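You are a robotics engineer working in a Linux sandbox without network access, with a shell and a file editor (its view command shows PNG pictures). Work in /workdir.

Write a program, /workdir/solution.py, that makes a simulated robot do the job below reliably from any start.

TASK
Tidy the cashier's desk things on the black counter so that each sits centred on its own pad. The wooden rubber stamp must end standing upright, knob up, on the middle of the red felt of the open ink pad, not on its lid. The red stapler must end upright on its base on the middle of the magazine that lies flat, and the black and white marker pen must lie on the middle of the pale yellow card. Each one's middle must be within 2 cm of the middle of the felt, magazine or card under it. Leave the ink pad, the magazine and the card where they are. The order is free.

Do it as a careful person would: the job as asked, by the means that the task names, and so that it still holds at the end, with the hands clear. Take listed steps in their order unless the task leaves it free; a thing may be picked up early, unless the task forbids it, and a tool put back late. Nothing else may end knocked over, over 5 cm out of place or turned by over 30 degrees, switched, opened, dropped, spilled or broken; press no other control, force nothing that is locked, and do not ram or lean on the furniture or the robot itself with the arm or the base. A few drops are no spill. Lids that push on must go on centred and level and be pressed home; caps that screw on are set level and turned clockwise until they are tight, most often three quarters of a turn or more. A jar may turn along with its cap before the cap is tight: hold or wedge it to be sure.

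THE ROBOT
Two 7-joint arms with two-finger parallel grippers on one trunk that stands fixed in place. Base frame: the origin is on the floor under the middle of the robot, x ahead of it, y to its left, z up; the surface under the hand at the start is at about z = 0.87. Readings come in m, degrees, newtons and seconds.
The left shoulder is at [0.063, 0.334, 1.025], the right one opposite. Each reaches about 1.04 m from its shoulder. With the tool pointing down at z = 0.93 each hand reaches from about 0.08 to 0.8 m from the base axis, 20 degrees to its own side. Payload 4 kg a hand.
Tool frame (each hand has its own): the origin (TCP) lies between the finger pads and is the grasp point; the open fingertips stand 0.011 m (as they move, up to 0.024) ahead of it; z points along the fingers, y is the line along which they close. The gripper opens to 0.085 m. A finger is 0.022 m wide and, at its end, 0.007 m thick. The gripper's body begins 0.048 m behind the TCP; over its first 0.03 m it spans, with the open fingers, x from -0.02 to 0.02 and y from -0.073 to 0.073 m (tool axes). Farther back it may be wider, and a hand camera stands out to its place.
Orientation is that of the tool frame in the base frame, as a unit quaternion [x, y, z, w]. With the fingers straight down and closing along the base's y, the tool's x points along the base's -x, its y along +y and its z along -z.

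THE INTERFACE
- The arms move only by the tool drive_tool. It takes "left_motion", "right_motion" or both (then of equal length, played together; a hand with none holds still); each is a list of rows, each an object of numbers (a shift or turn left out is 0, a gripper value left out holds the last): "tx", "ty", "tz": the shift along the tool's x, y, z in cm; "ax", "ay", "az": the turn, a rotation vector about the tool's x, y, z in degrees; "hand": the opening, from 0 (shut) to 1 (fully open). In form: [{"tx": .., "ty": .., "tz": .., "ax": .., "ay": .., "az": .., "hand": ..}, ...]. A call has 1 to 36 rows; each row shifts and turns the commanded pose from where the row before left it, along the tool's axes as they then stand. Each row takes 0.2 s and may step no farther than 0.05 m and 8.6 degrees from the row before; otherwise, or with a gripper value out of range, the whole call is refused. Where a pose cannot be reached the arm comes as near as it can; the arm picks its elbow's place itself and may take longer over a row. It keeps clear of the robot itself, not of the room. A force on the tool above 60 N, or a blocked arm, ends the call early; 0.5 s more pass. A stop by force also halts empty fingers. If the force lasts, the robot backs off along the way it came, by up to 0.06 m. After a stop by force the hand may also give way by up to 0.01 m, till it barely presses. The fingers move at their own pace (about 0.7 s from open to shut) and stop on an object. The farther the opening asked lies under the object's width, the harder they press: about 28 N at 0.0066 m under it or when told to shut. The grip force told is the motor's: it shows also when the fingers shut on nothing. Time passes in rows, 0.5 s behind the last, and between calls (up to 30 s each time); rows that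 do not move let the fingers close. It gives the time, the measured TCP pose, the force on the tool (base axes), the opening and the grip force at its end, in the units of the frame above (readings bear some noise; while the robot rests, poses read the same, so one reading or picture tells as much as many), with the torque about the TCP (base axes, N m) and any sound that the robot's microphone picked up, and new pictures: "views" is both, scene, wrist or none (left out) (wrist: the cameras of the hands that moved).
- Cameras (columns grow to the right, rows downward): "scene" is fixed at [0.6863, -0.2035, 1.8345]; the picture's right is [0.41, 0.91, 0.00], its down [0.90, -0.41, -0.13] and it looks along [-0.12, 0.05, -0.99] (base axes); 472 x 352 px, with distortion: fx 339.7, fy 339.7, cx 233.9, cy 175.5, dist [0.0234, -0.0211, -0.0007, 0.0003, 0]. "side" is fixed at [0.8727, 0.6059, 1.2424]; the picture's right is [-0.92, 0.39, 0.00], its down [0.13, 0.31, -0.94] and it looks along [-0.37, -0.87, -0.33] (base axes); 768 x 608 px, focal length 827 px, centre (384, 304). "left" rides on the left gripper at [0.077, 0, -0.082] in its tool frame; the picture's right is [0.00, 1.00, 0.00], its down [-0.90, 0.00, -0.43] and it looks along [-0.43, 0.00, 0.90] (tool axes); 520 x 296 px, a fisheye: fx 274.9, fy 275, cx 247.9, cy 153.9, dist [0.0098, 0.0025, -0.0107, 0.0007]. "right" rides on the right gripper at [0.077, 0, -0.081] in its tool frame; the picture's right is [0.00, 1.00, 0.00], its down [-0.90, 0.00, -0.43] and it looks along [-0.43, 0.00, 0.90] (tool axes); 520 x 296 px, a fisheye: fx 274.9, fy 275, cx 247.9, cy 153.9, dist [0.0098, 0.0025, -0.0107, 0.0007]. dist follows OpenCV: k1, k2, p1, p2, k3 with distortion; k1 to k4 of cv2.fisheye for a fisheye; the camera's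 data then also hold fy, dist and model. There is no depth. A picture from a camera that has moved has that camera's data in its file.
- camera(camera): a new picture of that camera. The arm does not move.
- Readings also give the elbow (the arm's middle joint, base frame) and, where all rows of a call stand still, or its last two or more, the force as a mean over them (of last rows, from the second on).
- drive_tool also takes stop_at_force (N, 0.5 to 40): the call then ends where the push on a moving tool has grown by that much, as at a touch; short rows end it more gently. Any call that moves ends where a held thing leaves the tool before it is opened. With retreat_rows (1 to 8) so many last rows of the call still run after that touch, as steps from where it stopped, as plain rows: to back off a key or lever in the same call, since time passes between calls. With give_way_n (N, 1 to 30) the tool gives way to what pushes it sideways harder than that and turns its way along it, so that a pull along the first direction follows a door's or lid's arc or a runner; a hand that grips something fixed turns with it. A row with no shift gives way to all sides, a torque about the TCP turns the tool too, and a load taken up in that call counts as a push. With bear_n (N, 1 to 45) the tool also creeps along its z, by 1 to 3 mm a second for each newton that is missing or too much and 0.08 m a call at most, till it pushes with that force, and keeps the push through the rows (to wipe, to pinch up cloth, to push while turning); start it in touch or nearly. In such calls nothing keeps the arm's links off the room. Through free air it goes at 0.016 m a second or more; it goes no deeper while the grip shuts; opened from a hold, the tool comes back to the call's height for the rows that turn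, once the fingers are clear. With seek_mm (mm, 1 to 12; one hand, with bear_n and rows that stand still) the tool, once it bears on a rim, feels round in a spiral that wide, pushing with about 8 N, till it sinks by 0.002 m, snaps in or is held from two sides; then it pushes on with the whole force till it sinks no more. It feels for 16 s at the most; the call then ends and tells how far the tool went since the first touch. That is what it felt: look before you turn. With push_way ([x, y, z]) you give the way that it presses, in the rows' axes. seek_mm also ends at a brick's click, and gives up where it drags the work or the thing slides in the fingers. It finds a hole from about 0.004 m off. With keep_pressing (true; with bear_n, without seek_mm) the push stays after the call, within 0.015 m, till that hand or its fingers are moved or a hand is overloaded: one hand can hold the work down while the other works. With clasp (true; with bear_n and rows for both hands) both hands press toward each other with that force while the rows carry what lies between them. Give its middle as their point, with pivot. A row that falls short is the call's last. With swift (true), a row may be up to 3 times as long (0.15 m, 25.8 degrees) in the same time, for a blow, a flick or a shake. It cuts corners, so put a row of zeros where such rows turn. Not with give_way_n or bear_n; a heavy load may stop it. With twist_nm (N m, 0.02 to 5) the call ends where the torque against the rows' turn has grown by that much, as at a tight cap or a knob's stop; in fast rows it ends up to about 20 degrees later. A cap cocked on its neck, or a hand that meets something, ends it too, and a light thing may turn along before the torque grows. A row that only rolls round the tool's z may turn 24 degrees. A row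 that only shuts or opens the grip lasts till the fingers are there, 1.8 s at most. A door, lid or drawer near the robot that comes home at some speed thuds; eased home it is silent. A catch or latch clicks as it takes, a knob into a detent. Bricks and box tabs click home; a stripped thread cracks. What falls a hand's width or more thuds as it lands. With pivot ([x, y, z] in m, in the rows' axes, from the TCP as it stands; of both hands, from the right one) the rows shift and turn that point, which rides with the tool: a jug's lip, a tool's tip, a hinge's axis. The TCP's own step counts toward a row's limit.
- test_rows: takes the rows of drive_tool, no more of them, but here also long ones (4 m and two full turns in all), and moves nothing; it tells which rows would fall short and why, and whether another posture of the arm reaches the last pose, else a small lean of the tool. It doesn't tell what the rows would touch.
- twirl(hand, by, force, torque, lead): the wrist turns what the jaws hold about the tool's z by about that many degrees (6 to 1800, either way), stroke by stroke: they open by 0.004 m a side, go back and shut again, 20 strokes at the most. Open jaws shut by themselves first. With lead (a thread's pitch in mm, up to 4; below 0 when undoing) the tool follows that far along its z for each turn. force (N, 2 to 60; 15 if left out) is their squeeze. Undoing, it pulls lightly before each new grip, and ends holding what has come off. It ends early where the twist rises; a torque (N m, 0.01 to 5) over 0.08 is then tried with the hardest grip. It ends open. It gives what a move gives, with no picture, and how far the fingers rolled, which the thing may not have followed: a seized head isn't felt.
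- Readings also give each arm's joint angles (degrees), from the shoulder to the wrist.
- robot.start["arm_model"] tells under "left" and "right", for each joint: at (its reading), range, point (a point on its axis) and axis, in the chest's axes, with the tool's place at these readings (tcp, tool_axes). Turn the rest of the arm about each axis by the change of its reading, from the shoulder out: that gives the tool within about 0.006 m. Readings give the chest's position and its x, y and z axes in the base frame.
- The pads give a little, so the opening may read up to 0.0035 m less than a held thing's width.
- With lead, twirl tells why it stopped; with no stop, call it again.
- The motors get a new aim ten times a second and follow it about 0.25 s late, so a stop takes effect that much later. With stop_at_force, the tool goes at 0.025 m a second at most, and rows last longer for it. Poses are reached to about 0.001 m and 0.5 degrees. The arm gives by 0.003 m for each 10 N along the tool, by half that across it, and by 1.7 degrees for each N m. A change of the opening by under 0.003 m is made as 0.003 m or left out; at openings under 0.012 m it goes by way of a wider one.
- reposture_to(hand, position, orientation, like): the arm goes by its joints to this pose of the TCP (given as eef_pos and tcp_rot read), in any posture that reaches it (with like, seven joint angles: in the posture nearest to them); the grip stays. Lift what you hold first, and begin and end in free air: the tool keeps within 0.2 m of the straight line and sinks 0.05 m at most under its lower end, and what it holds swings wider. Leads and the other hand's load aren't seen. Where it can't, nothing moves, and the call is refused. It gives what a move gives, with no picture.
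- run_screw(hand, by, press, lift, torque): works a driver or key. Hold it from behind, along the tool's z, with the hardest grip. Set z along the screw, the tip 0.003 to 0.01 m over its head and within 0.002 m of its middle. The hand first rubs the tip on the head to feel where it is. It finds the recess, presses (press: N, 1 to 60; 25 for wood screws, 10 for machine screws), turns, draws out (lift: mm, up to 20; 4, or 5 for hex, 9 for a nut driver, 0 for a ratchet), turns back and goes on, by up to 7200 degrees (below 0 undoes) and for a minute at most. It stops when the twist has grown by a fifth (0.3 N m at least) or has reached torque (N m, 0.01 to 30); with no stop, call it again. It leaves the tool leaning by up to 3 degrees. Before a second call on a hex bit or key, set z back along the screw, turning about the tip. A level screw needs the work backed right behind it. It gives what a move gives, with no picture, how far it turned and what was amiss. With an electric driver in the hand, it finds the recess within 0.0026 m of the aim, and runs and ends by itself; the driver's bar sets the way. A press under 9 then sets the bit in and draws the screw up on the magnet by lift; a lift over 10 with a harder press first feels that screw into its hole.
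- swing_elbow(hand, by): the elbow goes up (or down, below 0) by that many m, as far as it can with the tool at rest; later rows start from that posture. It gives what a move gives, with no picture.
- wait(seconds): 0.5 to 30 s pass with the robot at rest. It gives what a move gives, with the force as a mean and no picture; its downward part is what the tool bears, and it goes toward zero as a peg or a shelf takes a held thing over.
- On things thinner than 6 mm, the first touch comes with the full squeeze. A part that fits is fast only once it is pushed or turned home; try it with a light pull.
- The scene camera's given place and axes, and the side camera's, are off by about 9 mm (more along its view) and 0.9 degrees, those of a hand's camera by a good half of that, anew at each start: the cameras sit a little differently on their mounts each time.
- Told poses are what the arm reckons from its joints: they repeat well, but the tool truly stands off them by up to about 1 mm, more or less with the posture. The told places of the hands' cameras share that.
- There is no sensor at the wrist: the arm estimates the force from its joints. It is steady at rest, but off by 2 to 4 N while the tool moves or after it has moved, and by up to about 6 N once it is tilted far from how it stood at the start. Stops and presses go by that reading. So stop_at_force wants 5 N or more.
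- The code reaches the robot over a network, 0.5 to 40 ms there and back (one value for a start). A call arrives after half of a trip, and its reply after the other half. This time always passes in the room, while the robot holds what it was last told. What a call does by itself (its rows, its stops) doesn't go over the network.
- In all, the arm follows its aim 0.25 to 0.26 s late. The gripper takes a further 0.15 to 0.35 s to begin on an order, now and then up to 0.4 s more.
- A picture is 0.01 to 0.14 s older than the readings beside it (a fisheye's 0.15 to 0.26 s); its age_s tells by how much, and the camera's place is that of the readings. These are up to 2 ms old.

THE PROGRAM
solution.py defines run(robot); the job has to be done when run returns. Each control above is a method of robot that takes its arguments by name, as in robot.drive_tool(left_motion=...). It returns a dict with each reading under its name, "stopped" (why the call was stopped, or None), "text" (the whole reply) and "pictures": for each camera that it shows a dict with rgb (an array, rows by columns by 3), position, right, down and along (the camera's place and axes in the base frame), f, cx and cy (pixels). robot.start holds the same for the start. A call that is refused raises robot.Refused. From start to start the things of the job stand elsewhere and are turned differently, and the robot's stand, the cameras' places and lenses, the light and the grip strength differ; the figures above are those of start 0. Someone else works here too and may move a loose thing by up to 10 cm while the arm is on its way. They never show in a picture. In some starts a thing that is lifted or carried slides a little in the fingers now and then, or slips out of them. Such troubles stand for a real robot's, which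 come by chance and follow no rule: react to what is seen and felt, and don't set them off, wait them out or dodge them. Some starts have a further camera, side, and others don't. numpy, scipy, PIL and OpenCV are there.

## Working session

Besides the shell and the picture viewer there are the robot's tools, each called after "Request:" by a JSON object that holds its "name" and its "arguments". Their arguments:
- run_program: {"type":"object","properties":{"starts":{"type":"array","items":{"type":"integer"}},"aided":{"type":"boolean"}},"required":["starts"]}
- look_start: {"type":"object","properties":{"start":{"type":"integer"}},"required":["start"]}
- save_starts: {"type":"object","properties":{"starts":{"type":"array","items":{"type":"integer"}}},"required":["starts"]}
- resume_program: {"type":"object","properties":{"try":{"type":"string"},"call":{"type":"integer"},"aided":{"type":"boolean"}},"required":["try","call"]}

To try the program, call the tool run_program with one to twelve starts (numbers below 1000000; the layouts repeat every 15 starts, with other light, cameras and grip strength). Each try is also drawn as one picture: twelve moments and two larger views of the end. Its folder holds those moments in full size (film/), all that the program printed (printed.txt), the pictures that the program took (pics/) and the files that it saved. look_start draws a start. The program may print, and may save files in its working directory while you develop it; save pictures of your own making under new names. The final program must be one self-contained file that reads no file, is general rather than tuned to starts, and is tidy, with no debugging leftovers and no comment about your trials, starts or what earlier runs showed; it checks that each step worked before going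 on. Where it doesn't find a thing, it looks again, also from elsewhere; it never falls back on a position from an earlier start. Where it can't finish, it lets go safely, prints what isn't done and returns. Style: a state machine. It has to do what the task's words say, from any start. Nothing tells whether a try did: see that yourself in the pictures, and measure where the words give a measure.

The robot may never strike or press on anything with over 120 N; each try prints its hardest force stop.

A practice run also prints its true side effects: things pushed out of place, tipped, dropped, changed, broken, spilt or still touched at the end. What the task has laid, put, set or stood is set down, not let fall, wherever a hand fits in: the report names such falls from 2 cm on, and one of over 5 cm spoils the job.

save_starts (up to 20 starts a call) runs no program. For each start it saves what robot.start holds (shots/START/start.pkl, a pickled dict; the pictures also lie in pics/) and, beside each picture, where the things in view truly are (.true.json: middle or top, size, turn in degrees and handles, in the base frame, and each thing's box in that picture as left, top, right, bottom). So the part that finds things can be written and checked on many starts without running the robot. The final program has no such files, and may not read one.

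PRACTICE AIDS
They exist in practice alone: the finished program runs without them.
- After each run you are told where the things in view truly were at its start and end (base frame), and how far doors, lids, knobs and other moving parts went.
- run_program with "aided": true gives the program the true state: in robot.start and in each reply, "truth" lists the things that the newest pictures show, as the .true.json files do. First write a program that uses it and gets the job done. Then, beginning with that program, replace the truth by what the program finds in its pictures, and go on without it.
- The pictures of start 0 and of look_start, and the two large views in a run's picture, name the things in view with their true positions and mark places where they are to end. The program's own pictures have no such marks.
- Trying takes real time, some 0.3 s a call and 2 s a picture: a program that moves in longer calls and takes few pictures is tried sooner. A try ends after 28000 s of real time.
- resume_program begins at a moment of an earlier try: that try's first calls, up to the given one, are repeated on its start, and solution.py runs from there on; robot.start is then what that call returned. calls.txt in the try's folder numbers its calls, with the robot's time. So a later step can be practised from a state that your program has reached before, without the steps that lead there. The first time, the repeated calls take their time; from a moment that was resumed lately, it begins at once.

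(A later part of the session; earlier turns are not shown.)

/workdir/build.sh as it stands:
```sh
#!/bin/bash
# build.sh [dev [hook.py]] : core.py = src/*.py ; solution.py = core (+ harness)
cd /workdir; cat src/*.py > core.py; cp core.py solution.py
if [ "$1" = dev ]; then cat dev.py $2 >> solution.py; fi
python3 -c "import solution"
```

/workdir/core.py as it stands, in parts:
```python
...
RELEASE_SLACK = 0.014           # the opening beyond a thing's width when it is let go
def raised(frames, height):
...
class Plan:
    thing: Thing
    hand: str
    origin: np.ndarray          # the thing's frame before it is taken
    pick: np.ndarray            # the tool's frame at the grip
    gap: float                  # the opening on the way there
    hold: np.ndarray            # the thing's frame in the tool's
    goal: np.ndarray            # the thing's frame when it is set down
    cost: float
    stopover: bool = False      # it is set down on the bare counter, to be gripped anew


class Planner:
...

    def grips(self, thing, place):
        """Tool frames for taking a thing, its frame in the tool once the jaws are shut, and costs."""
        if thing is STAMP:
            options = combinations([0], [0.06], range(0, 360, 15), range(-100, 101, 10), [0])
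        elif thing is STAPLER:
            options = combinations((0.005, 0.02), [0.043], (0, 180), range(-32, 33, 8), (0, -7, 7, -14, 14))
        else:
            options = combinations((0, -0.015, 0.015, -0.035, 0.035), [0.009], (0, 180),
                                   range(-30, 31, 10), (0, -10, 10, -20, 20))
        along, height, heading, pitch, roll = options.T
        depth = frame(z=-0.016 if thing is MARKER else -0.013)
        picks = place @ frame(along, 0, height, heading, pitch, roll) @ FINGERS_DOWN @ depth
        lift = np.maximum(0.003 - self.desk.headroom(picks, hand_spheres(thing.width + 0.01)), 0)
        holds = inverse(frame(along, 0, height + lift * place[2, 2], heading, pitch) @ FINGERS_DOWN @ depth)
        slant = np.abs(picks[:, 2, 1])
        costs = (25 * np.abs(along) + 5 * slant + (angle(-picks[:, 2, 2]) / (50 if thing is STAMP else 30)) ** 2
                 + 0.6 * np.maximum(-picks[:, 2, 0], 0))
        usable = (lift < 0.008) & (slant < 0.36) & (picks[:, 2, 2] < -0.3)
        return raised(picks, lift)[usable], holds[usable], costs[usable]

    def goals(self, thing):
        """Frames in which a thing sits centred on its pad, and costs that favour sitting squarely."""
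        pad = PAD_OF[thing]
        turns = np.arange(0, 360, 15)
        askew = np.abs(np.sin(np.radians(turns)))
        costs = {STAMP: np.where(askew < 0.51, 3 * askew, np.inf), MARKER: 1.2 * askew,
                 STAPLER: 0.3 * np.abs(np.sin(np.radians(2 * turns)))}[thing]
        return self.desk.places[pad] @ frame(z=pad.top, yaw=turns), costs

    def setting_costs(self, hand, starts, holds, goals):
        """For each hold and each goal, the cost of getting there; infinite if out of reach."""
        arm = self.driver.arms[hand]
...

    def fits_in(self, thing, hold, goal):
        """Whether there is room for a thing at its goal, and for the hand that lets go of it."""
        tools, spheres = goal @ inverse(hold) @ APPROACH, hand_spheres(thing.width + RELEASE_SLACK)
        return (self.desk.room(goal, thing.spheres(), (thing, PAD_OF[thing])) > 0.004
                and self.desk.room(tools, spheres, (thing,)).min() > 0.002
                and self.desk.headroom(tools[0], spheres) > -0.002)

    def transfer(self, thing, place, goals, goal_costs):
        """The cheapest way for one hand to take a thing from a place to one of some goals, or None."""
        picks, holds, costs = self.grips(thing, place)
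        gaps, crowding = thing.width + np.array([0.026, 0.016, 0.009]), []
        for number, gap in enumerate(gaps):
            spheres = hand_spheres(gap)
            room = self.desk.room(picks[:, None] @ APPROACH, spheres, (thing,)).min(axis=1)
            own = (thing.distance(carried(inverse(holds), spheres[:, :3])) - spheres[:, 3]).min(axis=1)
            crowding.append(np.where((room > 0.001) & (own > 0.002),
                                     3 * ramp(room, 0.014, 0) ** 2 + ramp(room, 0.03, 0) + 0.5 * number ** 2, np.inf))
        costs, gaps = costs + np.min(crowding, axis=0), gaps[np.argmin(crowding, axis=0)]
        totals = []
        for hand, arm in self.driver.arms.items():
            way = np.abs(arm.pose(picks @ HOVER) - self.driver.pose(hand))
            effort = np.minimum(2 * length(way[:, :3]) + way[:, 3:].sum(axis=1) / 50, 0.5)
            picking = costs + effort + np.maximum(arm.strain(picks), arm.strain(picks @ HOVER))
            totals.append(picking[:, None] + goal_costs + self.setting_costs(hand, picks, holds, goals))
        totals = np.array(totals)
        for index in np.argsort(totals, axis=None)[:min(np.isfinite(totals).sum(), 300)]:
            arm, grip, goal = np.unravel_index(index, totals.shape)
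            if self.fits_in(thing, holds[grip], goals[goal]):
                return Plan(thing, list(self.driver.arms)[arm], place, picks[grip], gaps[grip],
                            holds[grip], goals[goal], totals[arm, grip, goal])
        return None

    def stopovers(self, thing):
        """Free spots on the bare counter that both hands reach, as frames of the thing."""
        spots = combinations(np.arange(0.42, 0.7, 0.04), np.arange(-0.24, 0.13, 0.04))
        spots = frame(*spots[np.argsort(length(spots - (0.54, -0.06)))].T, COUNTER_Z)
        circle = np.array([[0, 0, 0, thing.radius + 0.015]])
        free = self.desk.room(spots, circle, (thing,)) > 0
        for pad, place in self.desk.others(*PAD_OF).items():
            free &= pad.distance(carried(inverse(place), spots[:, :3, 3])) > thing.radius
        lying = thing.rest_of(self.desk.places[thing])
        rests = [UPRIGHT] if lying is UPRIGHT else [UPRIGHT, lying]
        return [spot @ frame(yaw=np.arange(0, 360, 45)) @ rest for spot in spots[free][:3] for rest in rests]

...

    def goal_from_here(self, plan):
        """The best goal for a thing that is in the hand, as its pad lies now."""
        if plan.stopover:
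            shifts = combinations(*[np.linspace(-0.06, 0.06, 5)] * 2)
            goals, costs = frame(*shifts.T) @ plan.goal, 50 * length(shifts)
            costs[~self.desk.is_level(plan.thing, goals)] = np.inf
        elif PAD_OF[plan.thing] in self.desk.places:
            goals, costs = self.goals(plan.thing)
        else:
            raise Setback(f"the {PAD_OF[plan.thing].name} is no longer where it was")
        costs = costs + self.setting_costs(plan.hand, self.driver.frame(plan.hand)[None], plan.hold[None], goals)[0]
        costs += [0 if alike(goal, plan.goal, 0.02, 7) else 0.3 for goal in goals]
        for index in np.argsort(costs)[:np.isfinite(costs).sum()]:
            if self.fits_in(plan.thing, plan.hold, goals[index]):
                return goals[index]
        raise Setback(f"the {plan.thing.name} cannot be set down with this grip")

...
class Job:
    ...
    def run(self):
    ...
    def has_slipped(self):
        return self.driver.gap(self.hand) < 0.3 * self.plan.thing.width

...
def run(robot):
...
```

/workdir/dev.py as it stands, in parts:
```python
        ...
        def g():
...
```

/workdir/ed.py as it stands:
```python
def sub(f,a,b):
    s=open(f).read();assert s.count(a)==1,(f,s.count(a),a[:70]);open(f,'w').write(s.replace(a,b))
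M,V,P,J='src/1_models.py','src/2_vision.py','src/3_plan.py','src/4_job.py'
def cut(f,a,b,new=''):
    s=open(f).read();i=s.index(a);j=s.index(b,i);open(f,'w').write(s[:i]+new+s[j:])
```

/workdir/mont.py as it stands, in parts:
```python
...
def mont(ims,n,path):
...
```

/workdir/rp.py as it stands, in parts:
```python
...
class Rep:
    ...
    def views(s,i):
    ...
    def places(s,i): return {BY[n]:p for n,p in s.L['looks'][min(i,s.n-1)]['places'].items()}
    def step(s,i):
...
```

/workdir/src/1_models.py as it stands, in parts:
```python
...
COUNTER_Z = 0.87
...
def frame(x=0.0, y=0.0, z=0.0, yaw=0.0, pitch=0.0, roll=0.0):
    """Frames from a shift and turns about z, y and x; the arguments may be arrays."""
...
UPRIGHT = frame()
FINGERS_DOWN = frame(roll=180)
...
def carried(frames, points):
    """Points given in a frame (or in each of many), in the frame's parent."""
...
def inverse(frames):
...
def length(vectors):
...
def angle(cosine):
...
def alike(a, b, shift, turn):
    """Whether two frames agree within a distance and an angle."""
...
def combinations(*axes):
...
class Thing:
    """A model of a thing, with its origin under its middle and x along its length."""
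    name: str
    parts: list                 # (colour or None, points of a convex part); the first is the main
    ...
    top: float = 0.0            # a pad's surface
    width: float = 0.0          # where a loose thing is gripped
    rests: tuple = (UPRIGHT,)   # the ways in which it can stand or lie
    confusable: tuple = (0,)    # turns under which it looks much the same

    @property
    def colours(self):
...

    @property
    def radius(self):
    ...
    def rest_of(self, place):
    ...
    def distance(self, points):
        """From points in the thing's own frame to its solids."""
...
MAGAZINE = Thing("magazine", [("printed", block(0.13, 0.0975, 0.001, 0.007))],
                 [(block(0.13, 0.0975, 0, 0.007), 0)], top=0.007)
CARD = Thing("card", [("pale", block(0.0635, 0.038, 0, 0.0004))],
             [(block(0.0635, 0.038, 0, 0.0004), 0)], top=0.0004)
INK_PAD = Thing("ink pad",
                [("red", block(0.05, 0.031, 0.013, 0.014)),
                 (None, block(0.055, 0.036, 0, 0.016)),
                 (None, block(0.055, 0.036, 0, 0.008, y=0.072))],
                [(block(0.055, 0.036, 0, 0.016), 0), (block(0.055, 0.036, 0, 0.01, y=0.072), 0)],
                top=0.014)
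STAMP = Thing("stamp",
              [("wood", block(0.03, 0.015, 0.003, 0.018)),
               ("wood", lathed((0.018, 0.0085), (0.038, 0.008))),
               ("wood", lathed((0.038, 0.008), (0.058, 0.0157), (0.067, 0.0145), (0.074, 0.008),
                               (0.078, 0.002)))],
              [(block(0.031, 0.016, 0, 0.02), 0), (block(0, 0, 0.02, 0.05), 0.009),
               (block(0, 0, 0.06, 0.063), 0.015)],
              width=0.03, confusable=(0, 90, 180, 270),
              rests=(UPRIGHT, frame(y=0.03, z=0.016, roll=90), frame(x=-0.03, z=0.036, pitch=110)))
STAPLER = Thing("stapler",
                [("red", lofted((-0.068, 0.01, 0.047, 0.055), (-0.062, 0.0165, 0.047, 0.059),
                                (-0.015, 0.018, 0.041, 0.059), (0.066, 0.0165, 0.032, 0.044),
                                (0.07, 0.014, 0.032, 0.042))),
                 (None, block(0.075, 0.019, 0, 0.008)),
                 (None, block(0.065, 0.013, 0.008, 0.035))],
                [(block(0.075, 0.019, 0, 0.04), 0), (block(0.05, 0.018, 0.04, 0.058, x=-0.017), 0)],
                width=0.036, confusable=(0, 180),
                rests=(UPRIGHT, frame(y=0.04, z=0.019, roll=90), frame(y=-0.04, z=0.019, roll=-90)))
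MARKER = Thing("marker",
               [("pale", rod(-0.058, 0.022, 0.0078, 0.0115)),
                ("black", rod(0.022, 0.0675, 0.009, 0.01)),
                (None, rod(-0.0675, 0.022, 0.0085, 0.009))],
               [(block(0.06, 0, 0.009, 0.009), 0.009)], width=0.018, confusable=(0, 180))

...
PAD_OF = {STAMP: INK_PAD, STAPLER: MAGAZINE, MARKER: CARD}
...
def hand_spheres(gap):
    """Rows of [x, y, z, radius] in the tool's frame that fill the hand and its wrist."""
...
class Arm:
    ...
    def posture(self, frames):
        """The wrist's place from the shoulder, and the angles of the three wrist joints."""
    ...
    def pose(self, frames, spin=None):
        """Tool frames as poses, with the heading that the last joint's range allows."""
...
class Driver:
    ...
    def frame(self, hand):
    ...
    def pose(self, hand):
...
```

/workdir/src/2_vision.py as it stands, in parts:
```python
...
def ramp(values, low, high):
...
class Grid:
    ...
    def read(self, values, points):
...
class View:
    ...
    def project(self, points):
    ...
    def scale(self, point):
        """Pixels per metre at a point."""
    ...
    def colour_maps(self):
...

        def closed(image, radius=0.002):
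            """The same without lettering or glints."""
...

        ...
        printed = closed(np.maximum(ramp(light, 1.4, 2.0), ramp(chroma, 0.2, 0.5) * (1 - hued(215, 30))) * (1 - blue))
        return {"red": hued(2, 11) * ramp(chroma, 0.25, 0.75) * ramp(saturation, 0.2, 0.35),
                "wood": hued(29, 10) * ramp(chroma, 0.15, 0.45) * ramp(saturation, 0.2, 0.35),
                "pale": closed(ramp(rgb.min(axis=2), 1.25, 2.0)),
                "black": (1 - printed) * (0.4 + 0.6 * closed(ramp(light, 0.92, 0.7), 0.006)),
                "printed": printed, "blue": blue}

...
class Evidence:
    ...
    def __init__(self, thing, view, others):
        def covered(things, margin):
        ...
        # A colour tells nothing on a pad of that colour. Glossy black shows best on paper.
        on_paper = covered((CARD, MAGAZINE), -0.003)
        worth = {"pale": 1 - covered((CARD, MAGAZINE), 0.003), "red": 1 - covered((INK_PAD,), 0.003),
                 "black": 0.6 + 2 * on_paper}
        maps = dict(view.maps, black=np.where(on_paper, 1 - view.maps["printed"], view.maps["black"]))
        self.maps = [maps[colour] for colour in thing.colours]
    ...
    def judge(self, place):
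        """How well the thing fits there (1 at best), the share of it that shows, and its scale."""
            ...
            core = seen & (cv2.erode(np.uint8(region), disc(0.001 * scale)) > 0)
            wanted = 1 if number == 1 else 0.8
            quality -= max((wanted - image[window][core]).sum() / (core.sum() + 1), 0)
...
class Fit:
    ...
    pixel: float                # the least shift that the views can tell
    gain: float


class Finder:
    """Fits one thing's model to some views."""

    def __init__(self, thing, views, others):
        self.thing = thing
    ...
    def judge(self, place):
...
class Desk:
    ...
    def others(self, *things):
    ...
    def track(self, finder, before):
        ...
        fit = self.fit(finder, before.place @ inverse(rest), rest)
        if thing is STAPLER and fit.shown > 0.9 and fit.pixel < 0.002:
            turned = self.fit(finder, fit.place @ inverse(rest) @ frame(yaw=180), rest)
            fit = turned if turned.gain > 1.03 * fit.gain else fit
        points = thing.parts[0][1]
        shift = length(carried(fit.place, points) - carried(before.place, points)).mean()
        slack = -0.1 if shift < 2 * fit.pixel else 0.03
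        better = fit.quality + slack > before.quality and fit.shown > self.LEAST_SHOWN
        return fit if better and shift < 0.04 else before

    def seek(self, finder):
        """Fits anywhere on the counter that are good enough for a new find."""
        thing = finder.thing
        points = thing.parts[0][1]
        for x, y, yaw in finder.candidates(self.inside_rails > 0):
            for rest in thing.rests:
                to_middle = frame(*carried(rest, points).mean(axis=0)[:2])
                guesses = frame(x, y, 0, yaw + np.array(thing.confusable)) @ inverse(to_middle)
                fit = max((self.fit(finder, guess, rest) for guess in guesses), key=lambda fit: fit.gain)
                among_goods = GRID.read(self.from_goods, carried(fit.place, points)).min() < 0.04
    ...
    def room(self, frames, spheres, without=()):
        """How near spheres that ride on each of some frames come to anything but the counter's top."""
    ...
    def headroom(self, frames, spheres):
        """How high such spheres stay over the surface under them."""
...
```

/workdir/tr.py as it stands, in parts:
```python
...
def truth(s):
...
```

View /workdir/tmp/a.png

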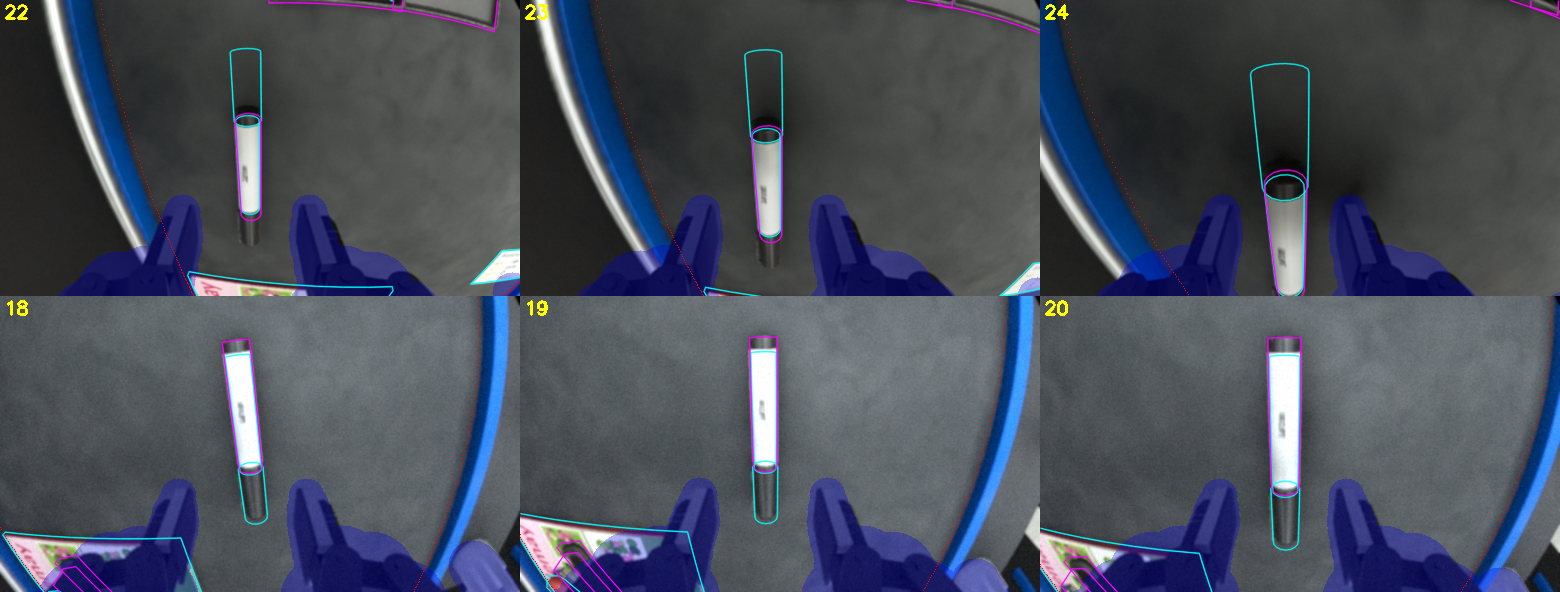

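```bash
cd /workdir && grep -m1 -B6 -A14 "Setback(.stopped in row 12" runs/010_start13/trace.txt | cut -c1-150
cat > e.py <<'EOF'
from ed import *
sub(V,'''(1 - printed) * (0.4 + 0.6 * closed(ramp(light, 0.92, 0.7), 0.006)),''','''(1 - printed) * (0.35 + 0.65 * closed(darker_than_around, 0.007)),''')
sub(V,'''        return {"red": hued''','''        darker_than_around = ramp(light / closed(np.minimum(light, 1.15), 0.011), 0.9, 0.75)
        return {"red": hued''')
sub(V,'''        if thing is STAPLER and fit.shown > 0.9 and fit.pixel < 0.002:
            turned = self.fit(finder, fit.place @ inverse(rest) @ frame(yaw=180), rest)
            fit = turned if turned.gain > 1.03 * fit.gain else fit
        points = thing.parts[0][1]
        shift = length(carried(fit.place, points) - carried(before.place, points)).mean()
        slack = -0.1 if shift < 2 * fit.pixel else 0.03
        better = fit.quality + slack > before.quality and fit.shown > self.LEAST_SHOWN
        return fit if better and shift < 0.04 else before
''','''        points = thing.parts[0][1]
        shift = length(carried(fit.place, points) - carried(before.place, points)).mean()
        slack = -0.1 if shift < 2 * fit.pixel else 0.03
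        if fit.quality + slack < before.quality or fit.shown < self.LEAST_SHOWN or shift > 0.04:
            fit = before
        if thing in (STAPLER, MARKER) and fit.shown > 0.7 and fit.pixel < 0.002:
            to_middle = frame(*carried(rest, points).mean(axis=0)[:2])
            end_for_end = to_middle @ frame(yaw=180) @ inverse(to_middle)
            turned = self.fit(finder, fit.place @ inverse(rest) @ end_for_end, rest)
            if turned.gain > 1.03 * fit.gain and turned.quality > fit.quality - 0.01 and turned.shown > 0.7:
                return turned
        return fit
''')
EOF
python3 e.py; ./build.sh dev
cat > mk.py <<'EOF'
import os;os.environ['OMP_NUM_THREADS']=os.environ['OPENBLAS_NUM_THREADS']='1'
from rp import *
import glob,multiprocessing as mp
cv2.setNumThreads(1)
def one(run):
    r=Rep(run);out=[]
    for i in range(min(r.n,27)):
        vs=r.views(i);T=r.truth.get('marker pen');r.k.places=r.places(max(i,6))
        if not T or MARKER in r.held:continue
        F=Finder(MARKER,vs,{**r.k.others(MARKER),**r.held});g=frame(*T['centre'][:2],.87,T['yaw'])
        if F.judge(g).shown<.5:continue
        a=r.k.fit(F,g,UPRIGHT);b=r.k.fit(F,g@frame(-.036,yaw=180),UPRIGHT);ims=[]
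        for v in vs:
            p=np.array(T['centre']);u=v.project(p[None])[0];h=v.scale(p)*.1
            A=np.array([[64/h,0,64-u[0]*64/h],[0,64/h,64-u[1]*64/h]])
            m=(np.dstack([v.maps['black']*v.seen,v.maps['pale']*v.seen,1-v.seen])*255).astype('uint8')
            ims+=[lab(cv2.warpAffine(v.rgb,A,(128,128)),f'{run[1:3]}.{run[9:]}/{i}'),cv2.warpAffine(m,A,(128,128))]
        out.append((b.gain/a.gain,a.quality,b.quality,a.shown,b.shown,a.pixel*1000,np.hstack(ims)))
    return out
O=sum(mp.Pool().map(one,sorted(os.path.basename(x) for g in sys.argv[1:] for x in glob.glob('runs/'+g)),1),[])
A=np.array([o[:6] for o in O]);print(len(A));print(np.percentile(A,[0,2,10,50,90,98,100],axis=0).T)
O.sort(key=lambda o:-o[0]);print(np.array([o[:6] for o in O[:12]]));mont([o[6] for o in O[:12]]+[o[6] for o in sorted(O,key=lambda o:o[1])[:6]],3,'tmp/a.png')
EOF
time python3 mk.py '008*' '010*'
```

```text
   plan marker right pick 0.527 -0.063 0.896 -90.330 0.000 -0.000 gap 0.044 set 0.392 -0.292 0.897 -46.894 0.000 -0.000 cost 0.13 stop False cpu 0.5
== GRIP t=153.5
   r 4 -> 0.5270 -0.0626 0.9760 -91 -0 -0 gap 0.0451 F 0.4 1.4 -1.9 J 23 35 -13 71 8 75 -126 | [0.529, -0.065, 0.879] y90.0 t0 foot 0.87 
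   r 8 -> 0.5272 -0.0625 0.9464 -90 0 0 gap 0.0451 F 0.7 1.4 -1.0 J 23 36 -12 75 8 69 -126 | [0.529, -0.065, 0.879] y90.0 t0 foot 0.87 
   look20 stamp e-2,-0,-1 q90 s71 | stapl e-1,1,1 q96 s100 | marke e-2,2,-0 q100 s85 | card e-0,-1,0 q100 s100 | magaz e-1,-1,0 q99 s84 | ink p e-0,0,
   r 12 -> 0.5278 -0.0621 0.9018 -90 -0 0 gap 0.0451 F 0.5 0.0 -0.5 J 23 39 -11 79 8 63 -126 | [0.568, -0.101, 0.879] y88.0 t18 foot 0.867 stopped in 
   !! Setback("stopped in row 12 (right hand): the force on the tool changed by as much as was asked; the commanded pose now lies on the row's line, a
== RECOVER t=162.1
   r 7 -> 0.5273 -0.0621 0.9819 -90 -0 0 gap 0.0451 F -0.3 0.5 -1.4 J 24 35 -11 71 7 75 -125 | [0.568, -0.101, 0.879] y88.0 t18 foot 0.867 
   look21 stamp e-2,-0,-1 q91 s71 | stapl e-1,1,1 q96 s100 | marke e-3,2,-0 q100 s85 | card e-0,-1,0 q100 s100 | magaz e-1,-1,0 q99 s84 | ink p e-0,0,
== CHOOSE t=165.1
   plan marker right pick 0.565 -0.099 0.896 -92.127 0.000 -0.000 gap 0.044 set 0.392 -0.292 0.897 -46.894 0.000 -0.000 cost 0.26 stop False cpu 0.2
== APPROACH t=165.1
   r 8 -> 0.5654 -0.1002 0.9765 -92 0 -0 gap 0.0451 F 1.2 1.0 0.0 J 18 37 -11 67 7 76 -121 | [0.568, -0.101, 0.879] y88.0 t18 foot 0.867 
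   look22 stamp e-2,-0,-1 q90 s71 | stapl e-1,1,1 q96 s100 | marke e-3,2,-0 q100 s86 | card e-0,-1,0 q100 s100 | magaz e-1,-1,0 q99 s84 | ink p e-0,0,
   plan marker right pick 0.565 -0.099 0.896 -92.127 0.000 -0.000 gap 0.044 set 0.392 -0.292 0.897 -46.894 0.000 -0.000 cost 0.13 stop False cpu 0.5
== GRIP t=169.3
   r 4 -> 0.5654 -0.0996 0.9770 -92 0 -0 gap 0.0451 F 1.1 0.9 -0.2 J 19 37 -11 67 7 76 -121 | [0.568, -0.101, 0.879] y88.0 t18 foot 0.867 
   r 8 -> 0.5657 -0.0990 0.9462 -92 0 -0 gap 0.0451 F 0.5 1.0 0.6 J 19 38 -10 71 7 72 -121 | [0.568, -0.101, 0.879] y88.0 t18 foot 0.867 
   look23 stamp e-2,-0,-1 q90 s71 | stapl e-1,1,1 q96 s100 | marke e-2,4,-0 q98 s85 | card e-0,-1,0 q100 s100 | magaz e-1,-1,0 q99 s84 | ink p e-0,0,1
   r 12 -> 0.5652 -0.0992 0.8961 -92 -0 -0 gap 0.0451 F 0.7 1.2 -0.3 J 20 41 -9 75 7 64 -122 | [0.568, -0.101, 0.879] y88.0 t18 foot 0.867 
261
[[-0.542 -0.117 -0.037  0.585  0.85   1.166  2.882]
 [ 0.343  0.865  0.908  0.995  1.     1.     1.   ]
 [ 0.132  0.47   0.558  0.605  0.805  0.994  1.   ]
 [ 0.513  0.605  0.743  0.832  0.859  1.     1.   ]
 [ 0.096  0.242  0.29   0.83   0.845  0.852  0.86 ]
 [ 0.564  0.658  0.834  2.089  4.126  4.151  4.187]]
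[[2.882 1.    0.462 0.838 0.351 4.137]
 [1.395 0.998 0.708 0.837 0.667 4.141]
 [1.378 0.343 0.808 0.692 0.684 0.897]
 [1.323 0.907 0.65  0.793 0.84  3.327]
 [1.266 0.89  0.748 0.821 0.834 2.212]
 [1.183 1.    0.132 0.721 0.688 3.886]
 [1.097 0.981 0.986 0.849 0.764 0.749]
 [1.079 0.922 0.823 0.829 0.663 0.572]
 [1.043 0.955 0.82  0.834 0.762 0.893]
 [1.041 0.94  0.809 0.817 0.656 0.564]
 [1.035 0.931 0.805 0.818 0.663 0.564]
 [1.009 0.924 0.704 0.832 0.836 2.038]]
real	0m34.421s
user	1m3.962s
sys	0m0.789s
```

View /workdir/tmp/a.png

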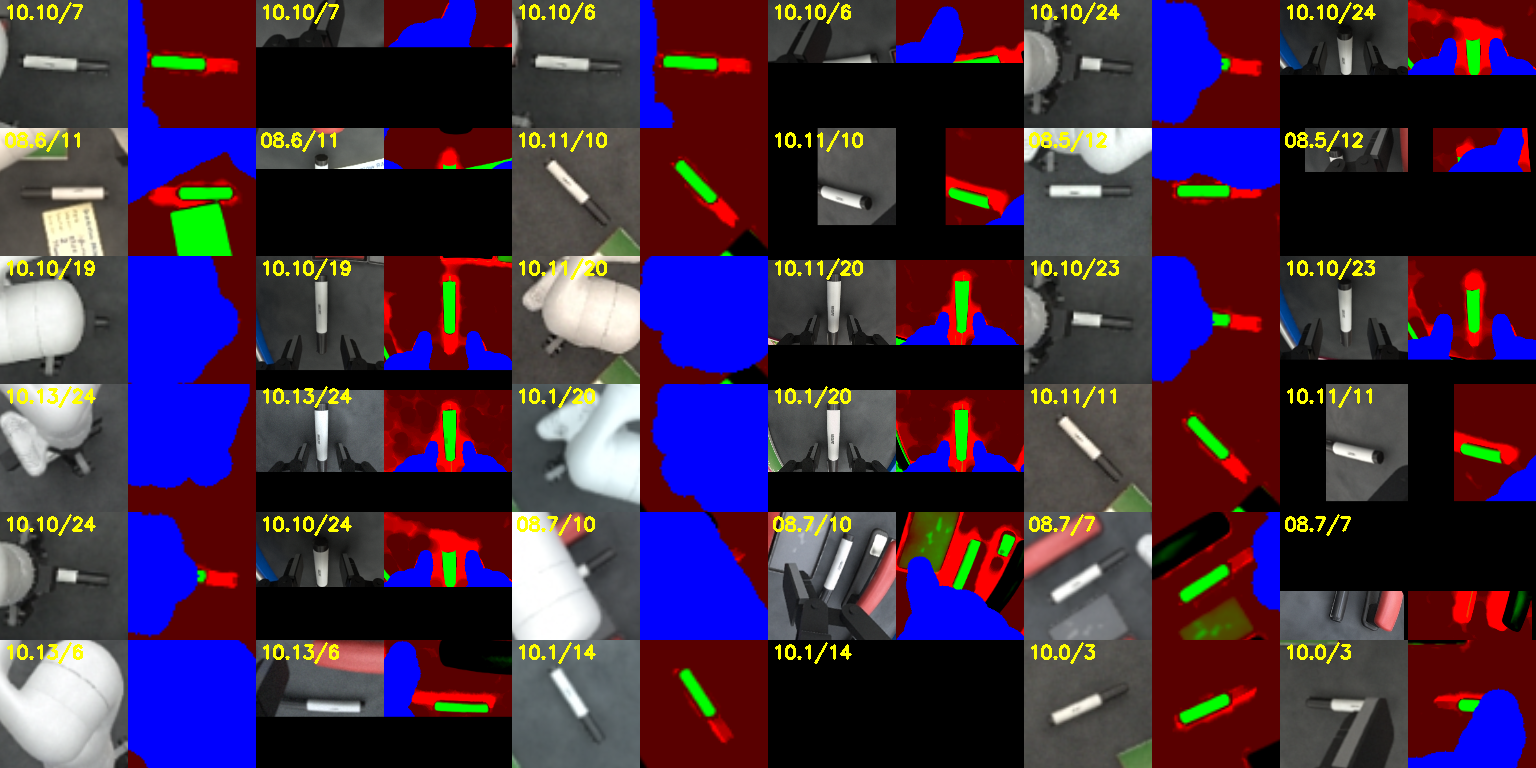

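```bash
cd /workdir && cat > e.py <<'EOF'
from ed import *
sub(V,'''        on_paper = covered((CARD, MAGAZINE), -0.003)
        worth = {"pale": 1 - covered((CARD, MAGAZINE), 0.003), "red": 1 - covered((INK_PAD,), 0.003),
                 "black": 0.6 + 2 * on_paper}
''','''        on_paper, off_ink_pad = covered((CARD, MAGAZINE), -0.003), 1 - covered((INK_PAD,), 0.003)
        worth = {"pale": 1 - covered((CARD, MAGAZINE), 0.003), "red": off_ink_pad,
                 "black": 0.4 * off_ink_pad + 2 * on_paper}
''')
sub(V,'wanted = 1 if number == 1 else 0.8','wanted = 1 if number == 1 else 0.88')
sub(V,'''    gain: float
''','''    gain: float

    @property
    def merit(self):
        """For choosing among fits at one spot."""
        return self.quality + 0.3 * np.log(max(self.gain, 1)) + 0.3 * self.shown
''')
sub(V,'and fit.shown > 0.7 and fit.pixel < 0.002:','and fit.shown > 0.6 and fit.pixel < 0.0025:')
sub(V,'if turned.gain > 1.03 * fit.gain and turned.quality > fit.quality - 0.01 and turned.shown > 0.7:','if turned.merit > fit.merit + (0.1 if thing is MARKER else 0.02):')
sub(V,'key=lambda fit: fit.gain)','key=lambda fit: fit.merit)')
sub(M,'''    width: float = 0.0          # where a loose thing is gripped
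''','')
sub(M,'width=0.03, ','');sub(M,'width=0.036, ','');sub(M,'width=0.018, ','')
sub(P,'''    gap: float                  # the opening on the way there
''','''    width: float                # of the thing, where it is gripped
    gap: float                  # the opening on the way there
''')
cut(P,'    def grips(','    def goals(','''    def grips(self, thing, place):
        """Tool frames for taking a thing, its frames in the tool's once the jaws are shut, the
        costs of these grips, and their width."""
        # Columns: a point on the thing (along it, height); the tool's heading, pitch and roll.
        if thing is STAMP:
            width, depth = 0.03, 0.013
            options = combinations([0], [0.06], range(0, 360, 15), range(-100, 101, 10), [0])
        elif thing is MARKER:
            width, depth = 0.018, 0.016
            options = combinations((0, -0.015, 0.015, -0.035, 0.035), [0.009], (0, 180),
                                   range(-30, 31, 10), (0, -10, 10, -20, 20))
        elif thing.rest_of(place) is UPRIGHT:
            width, depth = 0.036, 0.013
            options = combinations((0.003, 0.02, -0.02), [0.043], (0, 180), range(-32, 33, 8), (0, -7, 7, -14, 14))
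        else:
            # Across the hinge, where squeezing does not work the stapler.
            width, depth = 0.045, 0.02
            options = combinations([0.06], [0.022], (-20, 0, 20, 160, 180, 200), [0], (-90, 90))
        along, height, heading, pitch, roll = options.T
        to_tcp = FINGERS_DOWN @ frame(z=-depth)
        picks = place @ frame(along, 0, height, heading, pitch, roll) @ to_tcp
        lift = np.maximum(0.003 - self.desk.headroom(picks, hand_spheres(width + 0.01)), 0)
        squared_up = 90 * np.round(roll / 90)
        holds = inverse(frame(along, 0, height + lift * place[2, 2], heading, pitch, squared_up) @ to_tcp)
        slant = np.abs(picks[:, 2, 1])
        costs = (25 * np.abs(along) + 5 * slant + (angle(-picks[:, 2, 2]) / (50 if thing is STAMP else 30)) ** 2
                 + 0.6 * np.maximum(-picks[:, 2, 0], 0))
        usable = (lift < 0.008) & (slant < 0.36) & (picks[:, 2, 2] < -0.3)
        return raised(picks, lift)[usable], holds[usable], costs[usable], width

''')
sub(P,'def fits_in(self, thing, hold, goal):','def fits_in(self, thing, hold, width, goal):')
sub(P,'hand_spheres(thing.width + RELEASE_SLACK)','hand_spheres(width + RELEASE_SLACK)')
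sub(P,'picks, holds, costs = self.grips(thing, place)','picks, holds, costs, width = self.grips(thing, place)')
sub(P,'gaps, crowding = thing.width +','gaps, crowding = width +')
sub(P,'self.fits_in(thing, holds[grip], goals[goal])','self.fits_in(thing, holds[grip], width, goals[goal])')
sub(P,'picks[grip], gaps[grip],','picks[grip], width, gaps[grip],')
sub(P,'self.fits_in(plan.thing, plan.hold, goals[index])','self.fits_in(plan.thing, plan.hold, plan.width, goals[index])')
cut(P,'    def stopovers(','    def goal_from_here(','''    def free_spots(self, thing):
        """Frames on the bare counter, with room for a thing, that both hands reach."""
        spots = combinations(np.arange(0.42, 0.75, 0.04), np.arange(-0.28, 0.13, 0.04))
        spots = frame(*spots[np.argsort(length(spots - (0.56, -0.06)))].T, COUNTER_Z)
        free = self.desk.room(spots, np.array([[0, 0, 0, thing.radius + 0.015]]), (thing,)) > 0
        for pad, place in self.desk.others(*PAD_OF).items():
            free &= pad.distance(carried(inverse(place), spots[:, :3, 3])) > thing.radius
        chosen = []
        for spot in spots[free]:
            if not any(alike(spot, other, 0.07, 180) for other in chosen):
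                chosen.append(spot)
        return chosen[:4]

    def plan(self, thing):
        """A way to put a thing on its pad, or else to a spot from which there is one, or None."""
        place, goals = self.desk.places[thing], self.goals(thing)
        direct = self.transfer(thing, place, *goals)
        if direct:
            return direct
        # Pairs of how the thing is let go and how it then comes to rest.
        rest = thing.rest_of(place)
        if rest is UPRIGHT:
            ways = [(UPRIGHT, UPRIGHT)]
        elif thing is STAPLER:
            ways = [(frame(z=0.012, roll=25 * rest[2, 1]), UPRIGHT)]
        else:
            ways = [(UPRIGHT, UPRIGHT), (rest, rest)]
        for (let_go, resting), spot in itertools.product(ways, self.free_spots(thing)):
            spots = spot @ frame(yaw=np.arange(0, 360, 45))
            onward = [self.transfer(thing, turned @ resting, *goals) for turned in spots]
            costs = np.array([plan.cost if plan else np.inf for plan in onward])
            first = self.transfer(thing, place, spots @ let_go, costs)
            if first:
                first.stopover = True
                return first
        return None

''')
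s=open(J).read().replace('plan.thing.width','plan.width');open(J,'w').write(s)
EOF
python3 e.py; ./build.sh dev; grep -n "\.width" src/*.py | grep -v "plan.width"; cat > d.py <<'EOF'
from rp import *
r=Rep('009_start10');vs=r.step(19);t0=time.time();p=r.p.plan(STAPLER);print(time.time()-t0)
a=r.d.arms[p.hand];print(p.hand,a.pose(p.pick),p.gap,a.pose(p.goal@inverse(p.hold)),p.cost,p.stopover,r.k.headroom(p.goal@inverse(p.hold),hand_spheres(.059)),a.posture(p.goal@inverse(p.hold)))
EOF
python3 d.py
```

```text
1.8810877799987793
right [  0.435  -0.139   0.909 109.092   0.     -0.   ] 0.071 [  0.616  -0.031   0.91   45.      0.    -65.   ] 4.923455957333719 True -0.0009493674240931282 (array([0.362, 0.501, 0.016]), np.float64(-64.64169475798032), np.float64(81.9501490884148), np.float64(-37.35073406324354))
```

Request:
{"name": "resume_program", "arguments": {"try": "009_start10", "call": 60, "aided": true}}

```text
start 10: the program ran to its end; ended at 473 s after 140 calls; force stops 0; side effects: none; picture: runs/011_start10/film.png
truly, at the start (base frame, m): rubber stamp middle [0.849, -0.296, 0.909], turned 90.0 degrees; ink pad top [0.716, -0.32, 0.884], turned 90.0 degrees; stapler middle [0.373, -0.17, 0.886], turned 90.0 degrees; ruttlemay magazine middle [0.73, 0.13, 0.873], turned 90.0 degrees; marker pen middle [0.742, -0.178, 0.879], turned 90.0 degrees; rain check card middle [0.4, 0.013, 0.87], turned 175.0 degrees; stapler arm middle [0.373, -0.168, 0.911], turned to -0.0 degrees (shut 0.0, open 9.0); pineapple middle [0.57, -0.55, 1.005], turned 90.0 degrees; lid middle [0.445, -0.615, 1.123], turned -170.0 degrees; ink pad middle [0.68, -0.32, 0.878], turned 90.0 degrees; buttermilk bottle middle [0.445, -0.615, 0.999], turned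 -170.0 degrees
truly, at the end (base frame, m): rubber stamp middle [0.72, -0.32, 0.923], turned 88.0 degrees; ink pad top [0.716, -0.32, 0.884], turned 90.0 degrees; stapler middle [0.725, 0.128, 0.893], turned 1.0 degrees; ruttlemay magazine middle [0.731, 0.131, 0.873], turned 90.0 degrees; marker pen middle [0.397, 0.011, 0.879], turned 176.0 degrees; rain check card middle [0.4, 0.013, 0.87], turned 175.0 degrees; ink pad middle [0.68, -0.32, 0.878], turned 90.0 degrees; pineapple middle [0.57, -0.55, 1.005], turned 90.0 degrees; lid middle [0.445, -0.615, 1.123], turned -170.0 degrees; buttermilk bottle middle [0.445, -0.615, 0.999], turned -170.0 degrees
truly, parts that move: stapler arm turns from 0 (shut) to 9 (open) degrees: -0 at the start, -0 to -0 on the way, -0 at the end
CARRY: stopped in row 6 (left hand): the held thing left the tool; the commanded pose is now the measured one
CARRY: stopped in row 10 (left hand): the held thing left the tool; the commanded pose is now the measured one
LIFT: stopped in row 5 (left hand): the held thing left the tool; the commanded pose is now the measured one
LIFT: the stapler has slipped out of the fingers
CARRY: stopped in row 8 (left hand): the held thing left the tool; the commanded pose is now the measured one
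LIFT: the stapler has slipped out of the fingers
CARRY: stopped in row 4 (right hand): the held thing left the tool; the commanded pose is now the measured one
done: the stamp is 7 mm from the middle of the ink pad
done: the stapler is 4 mm from the middle of the magazine
done: the marker is 3 mm from the middle of the card
```

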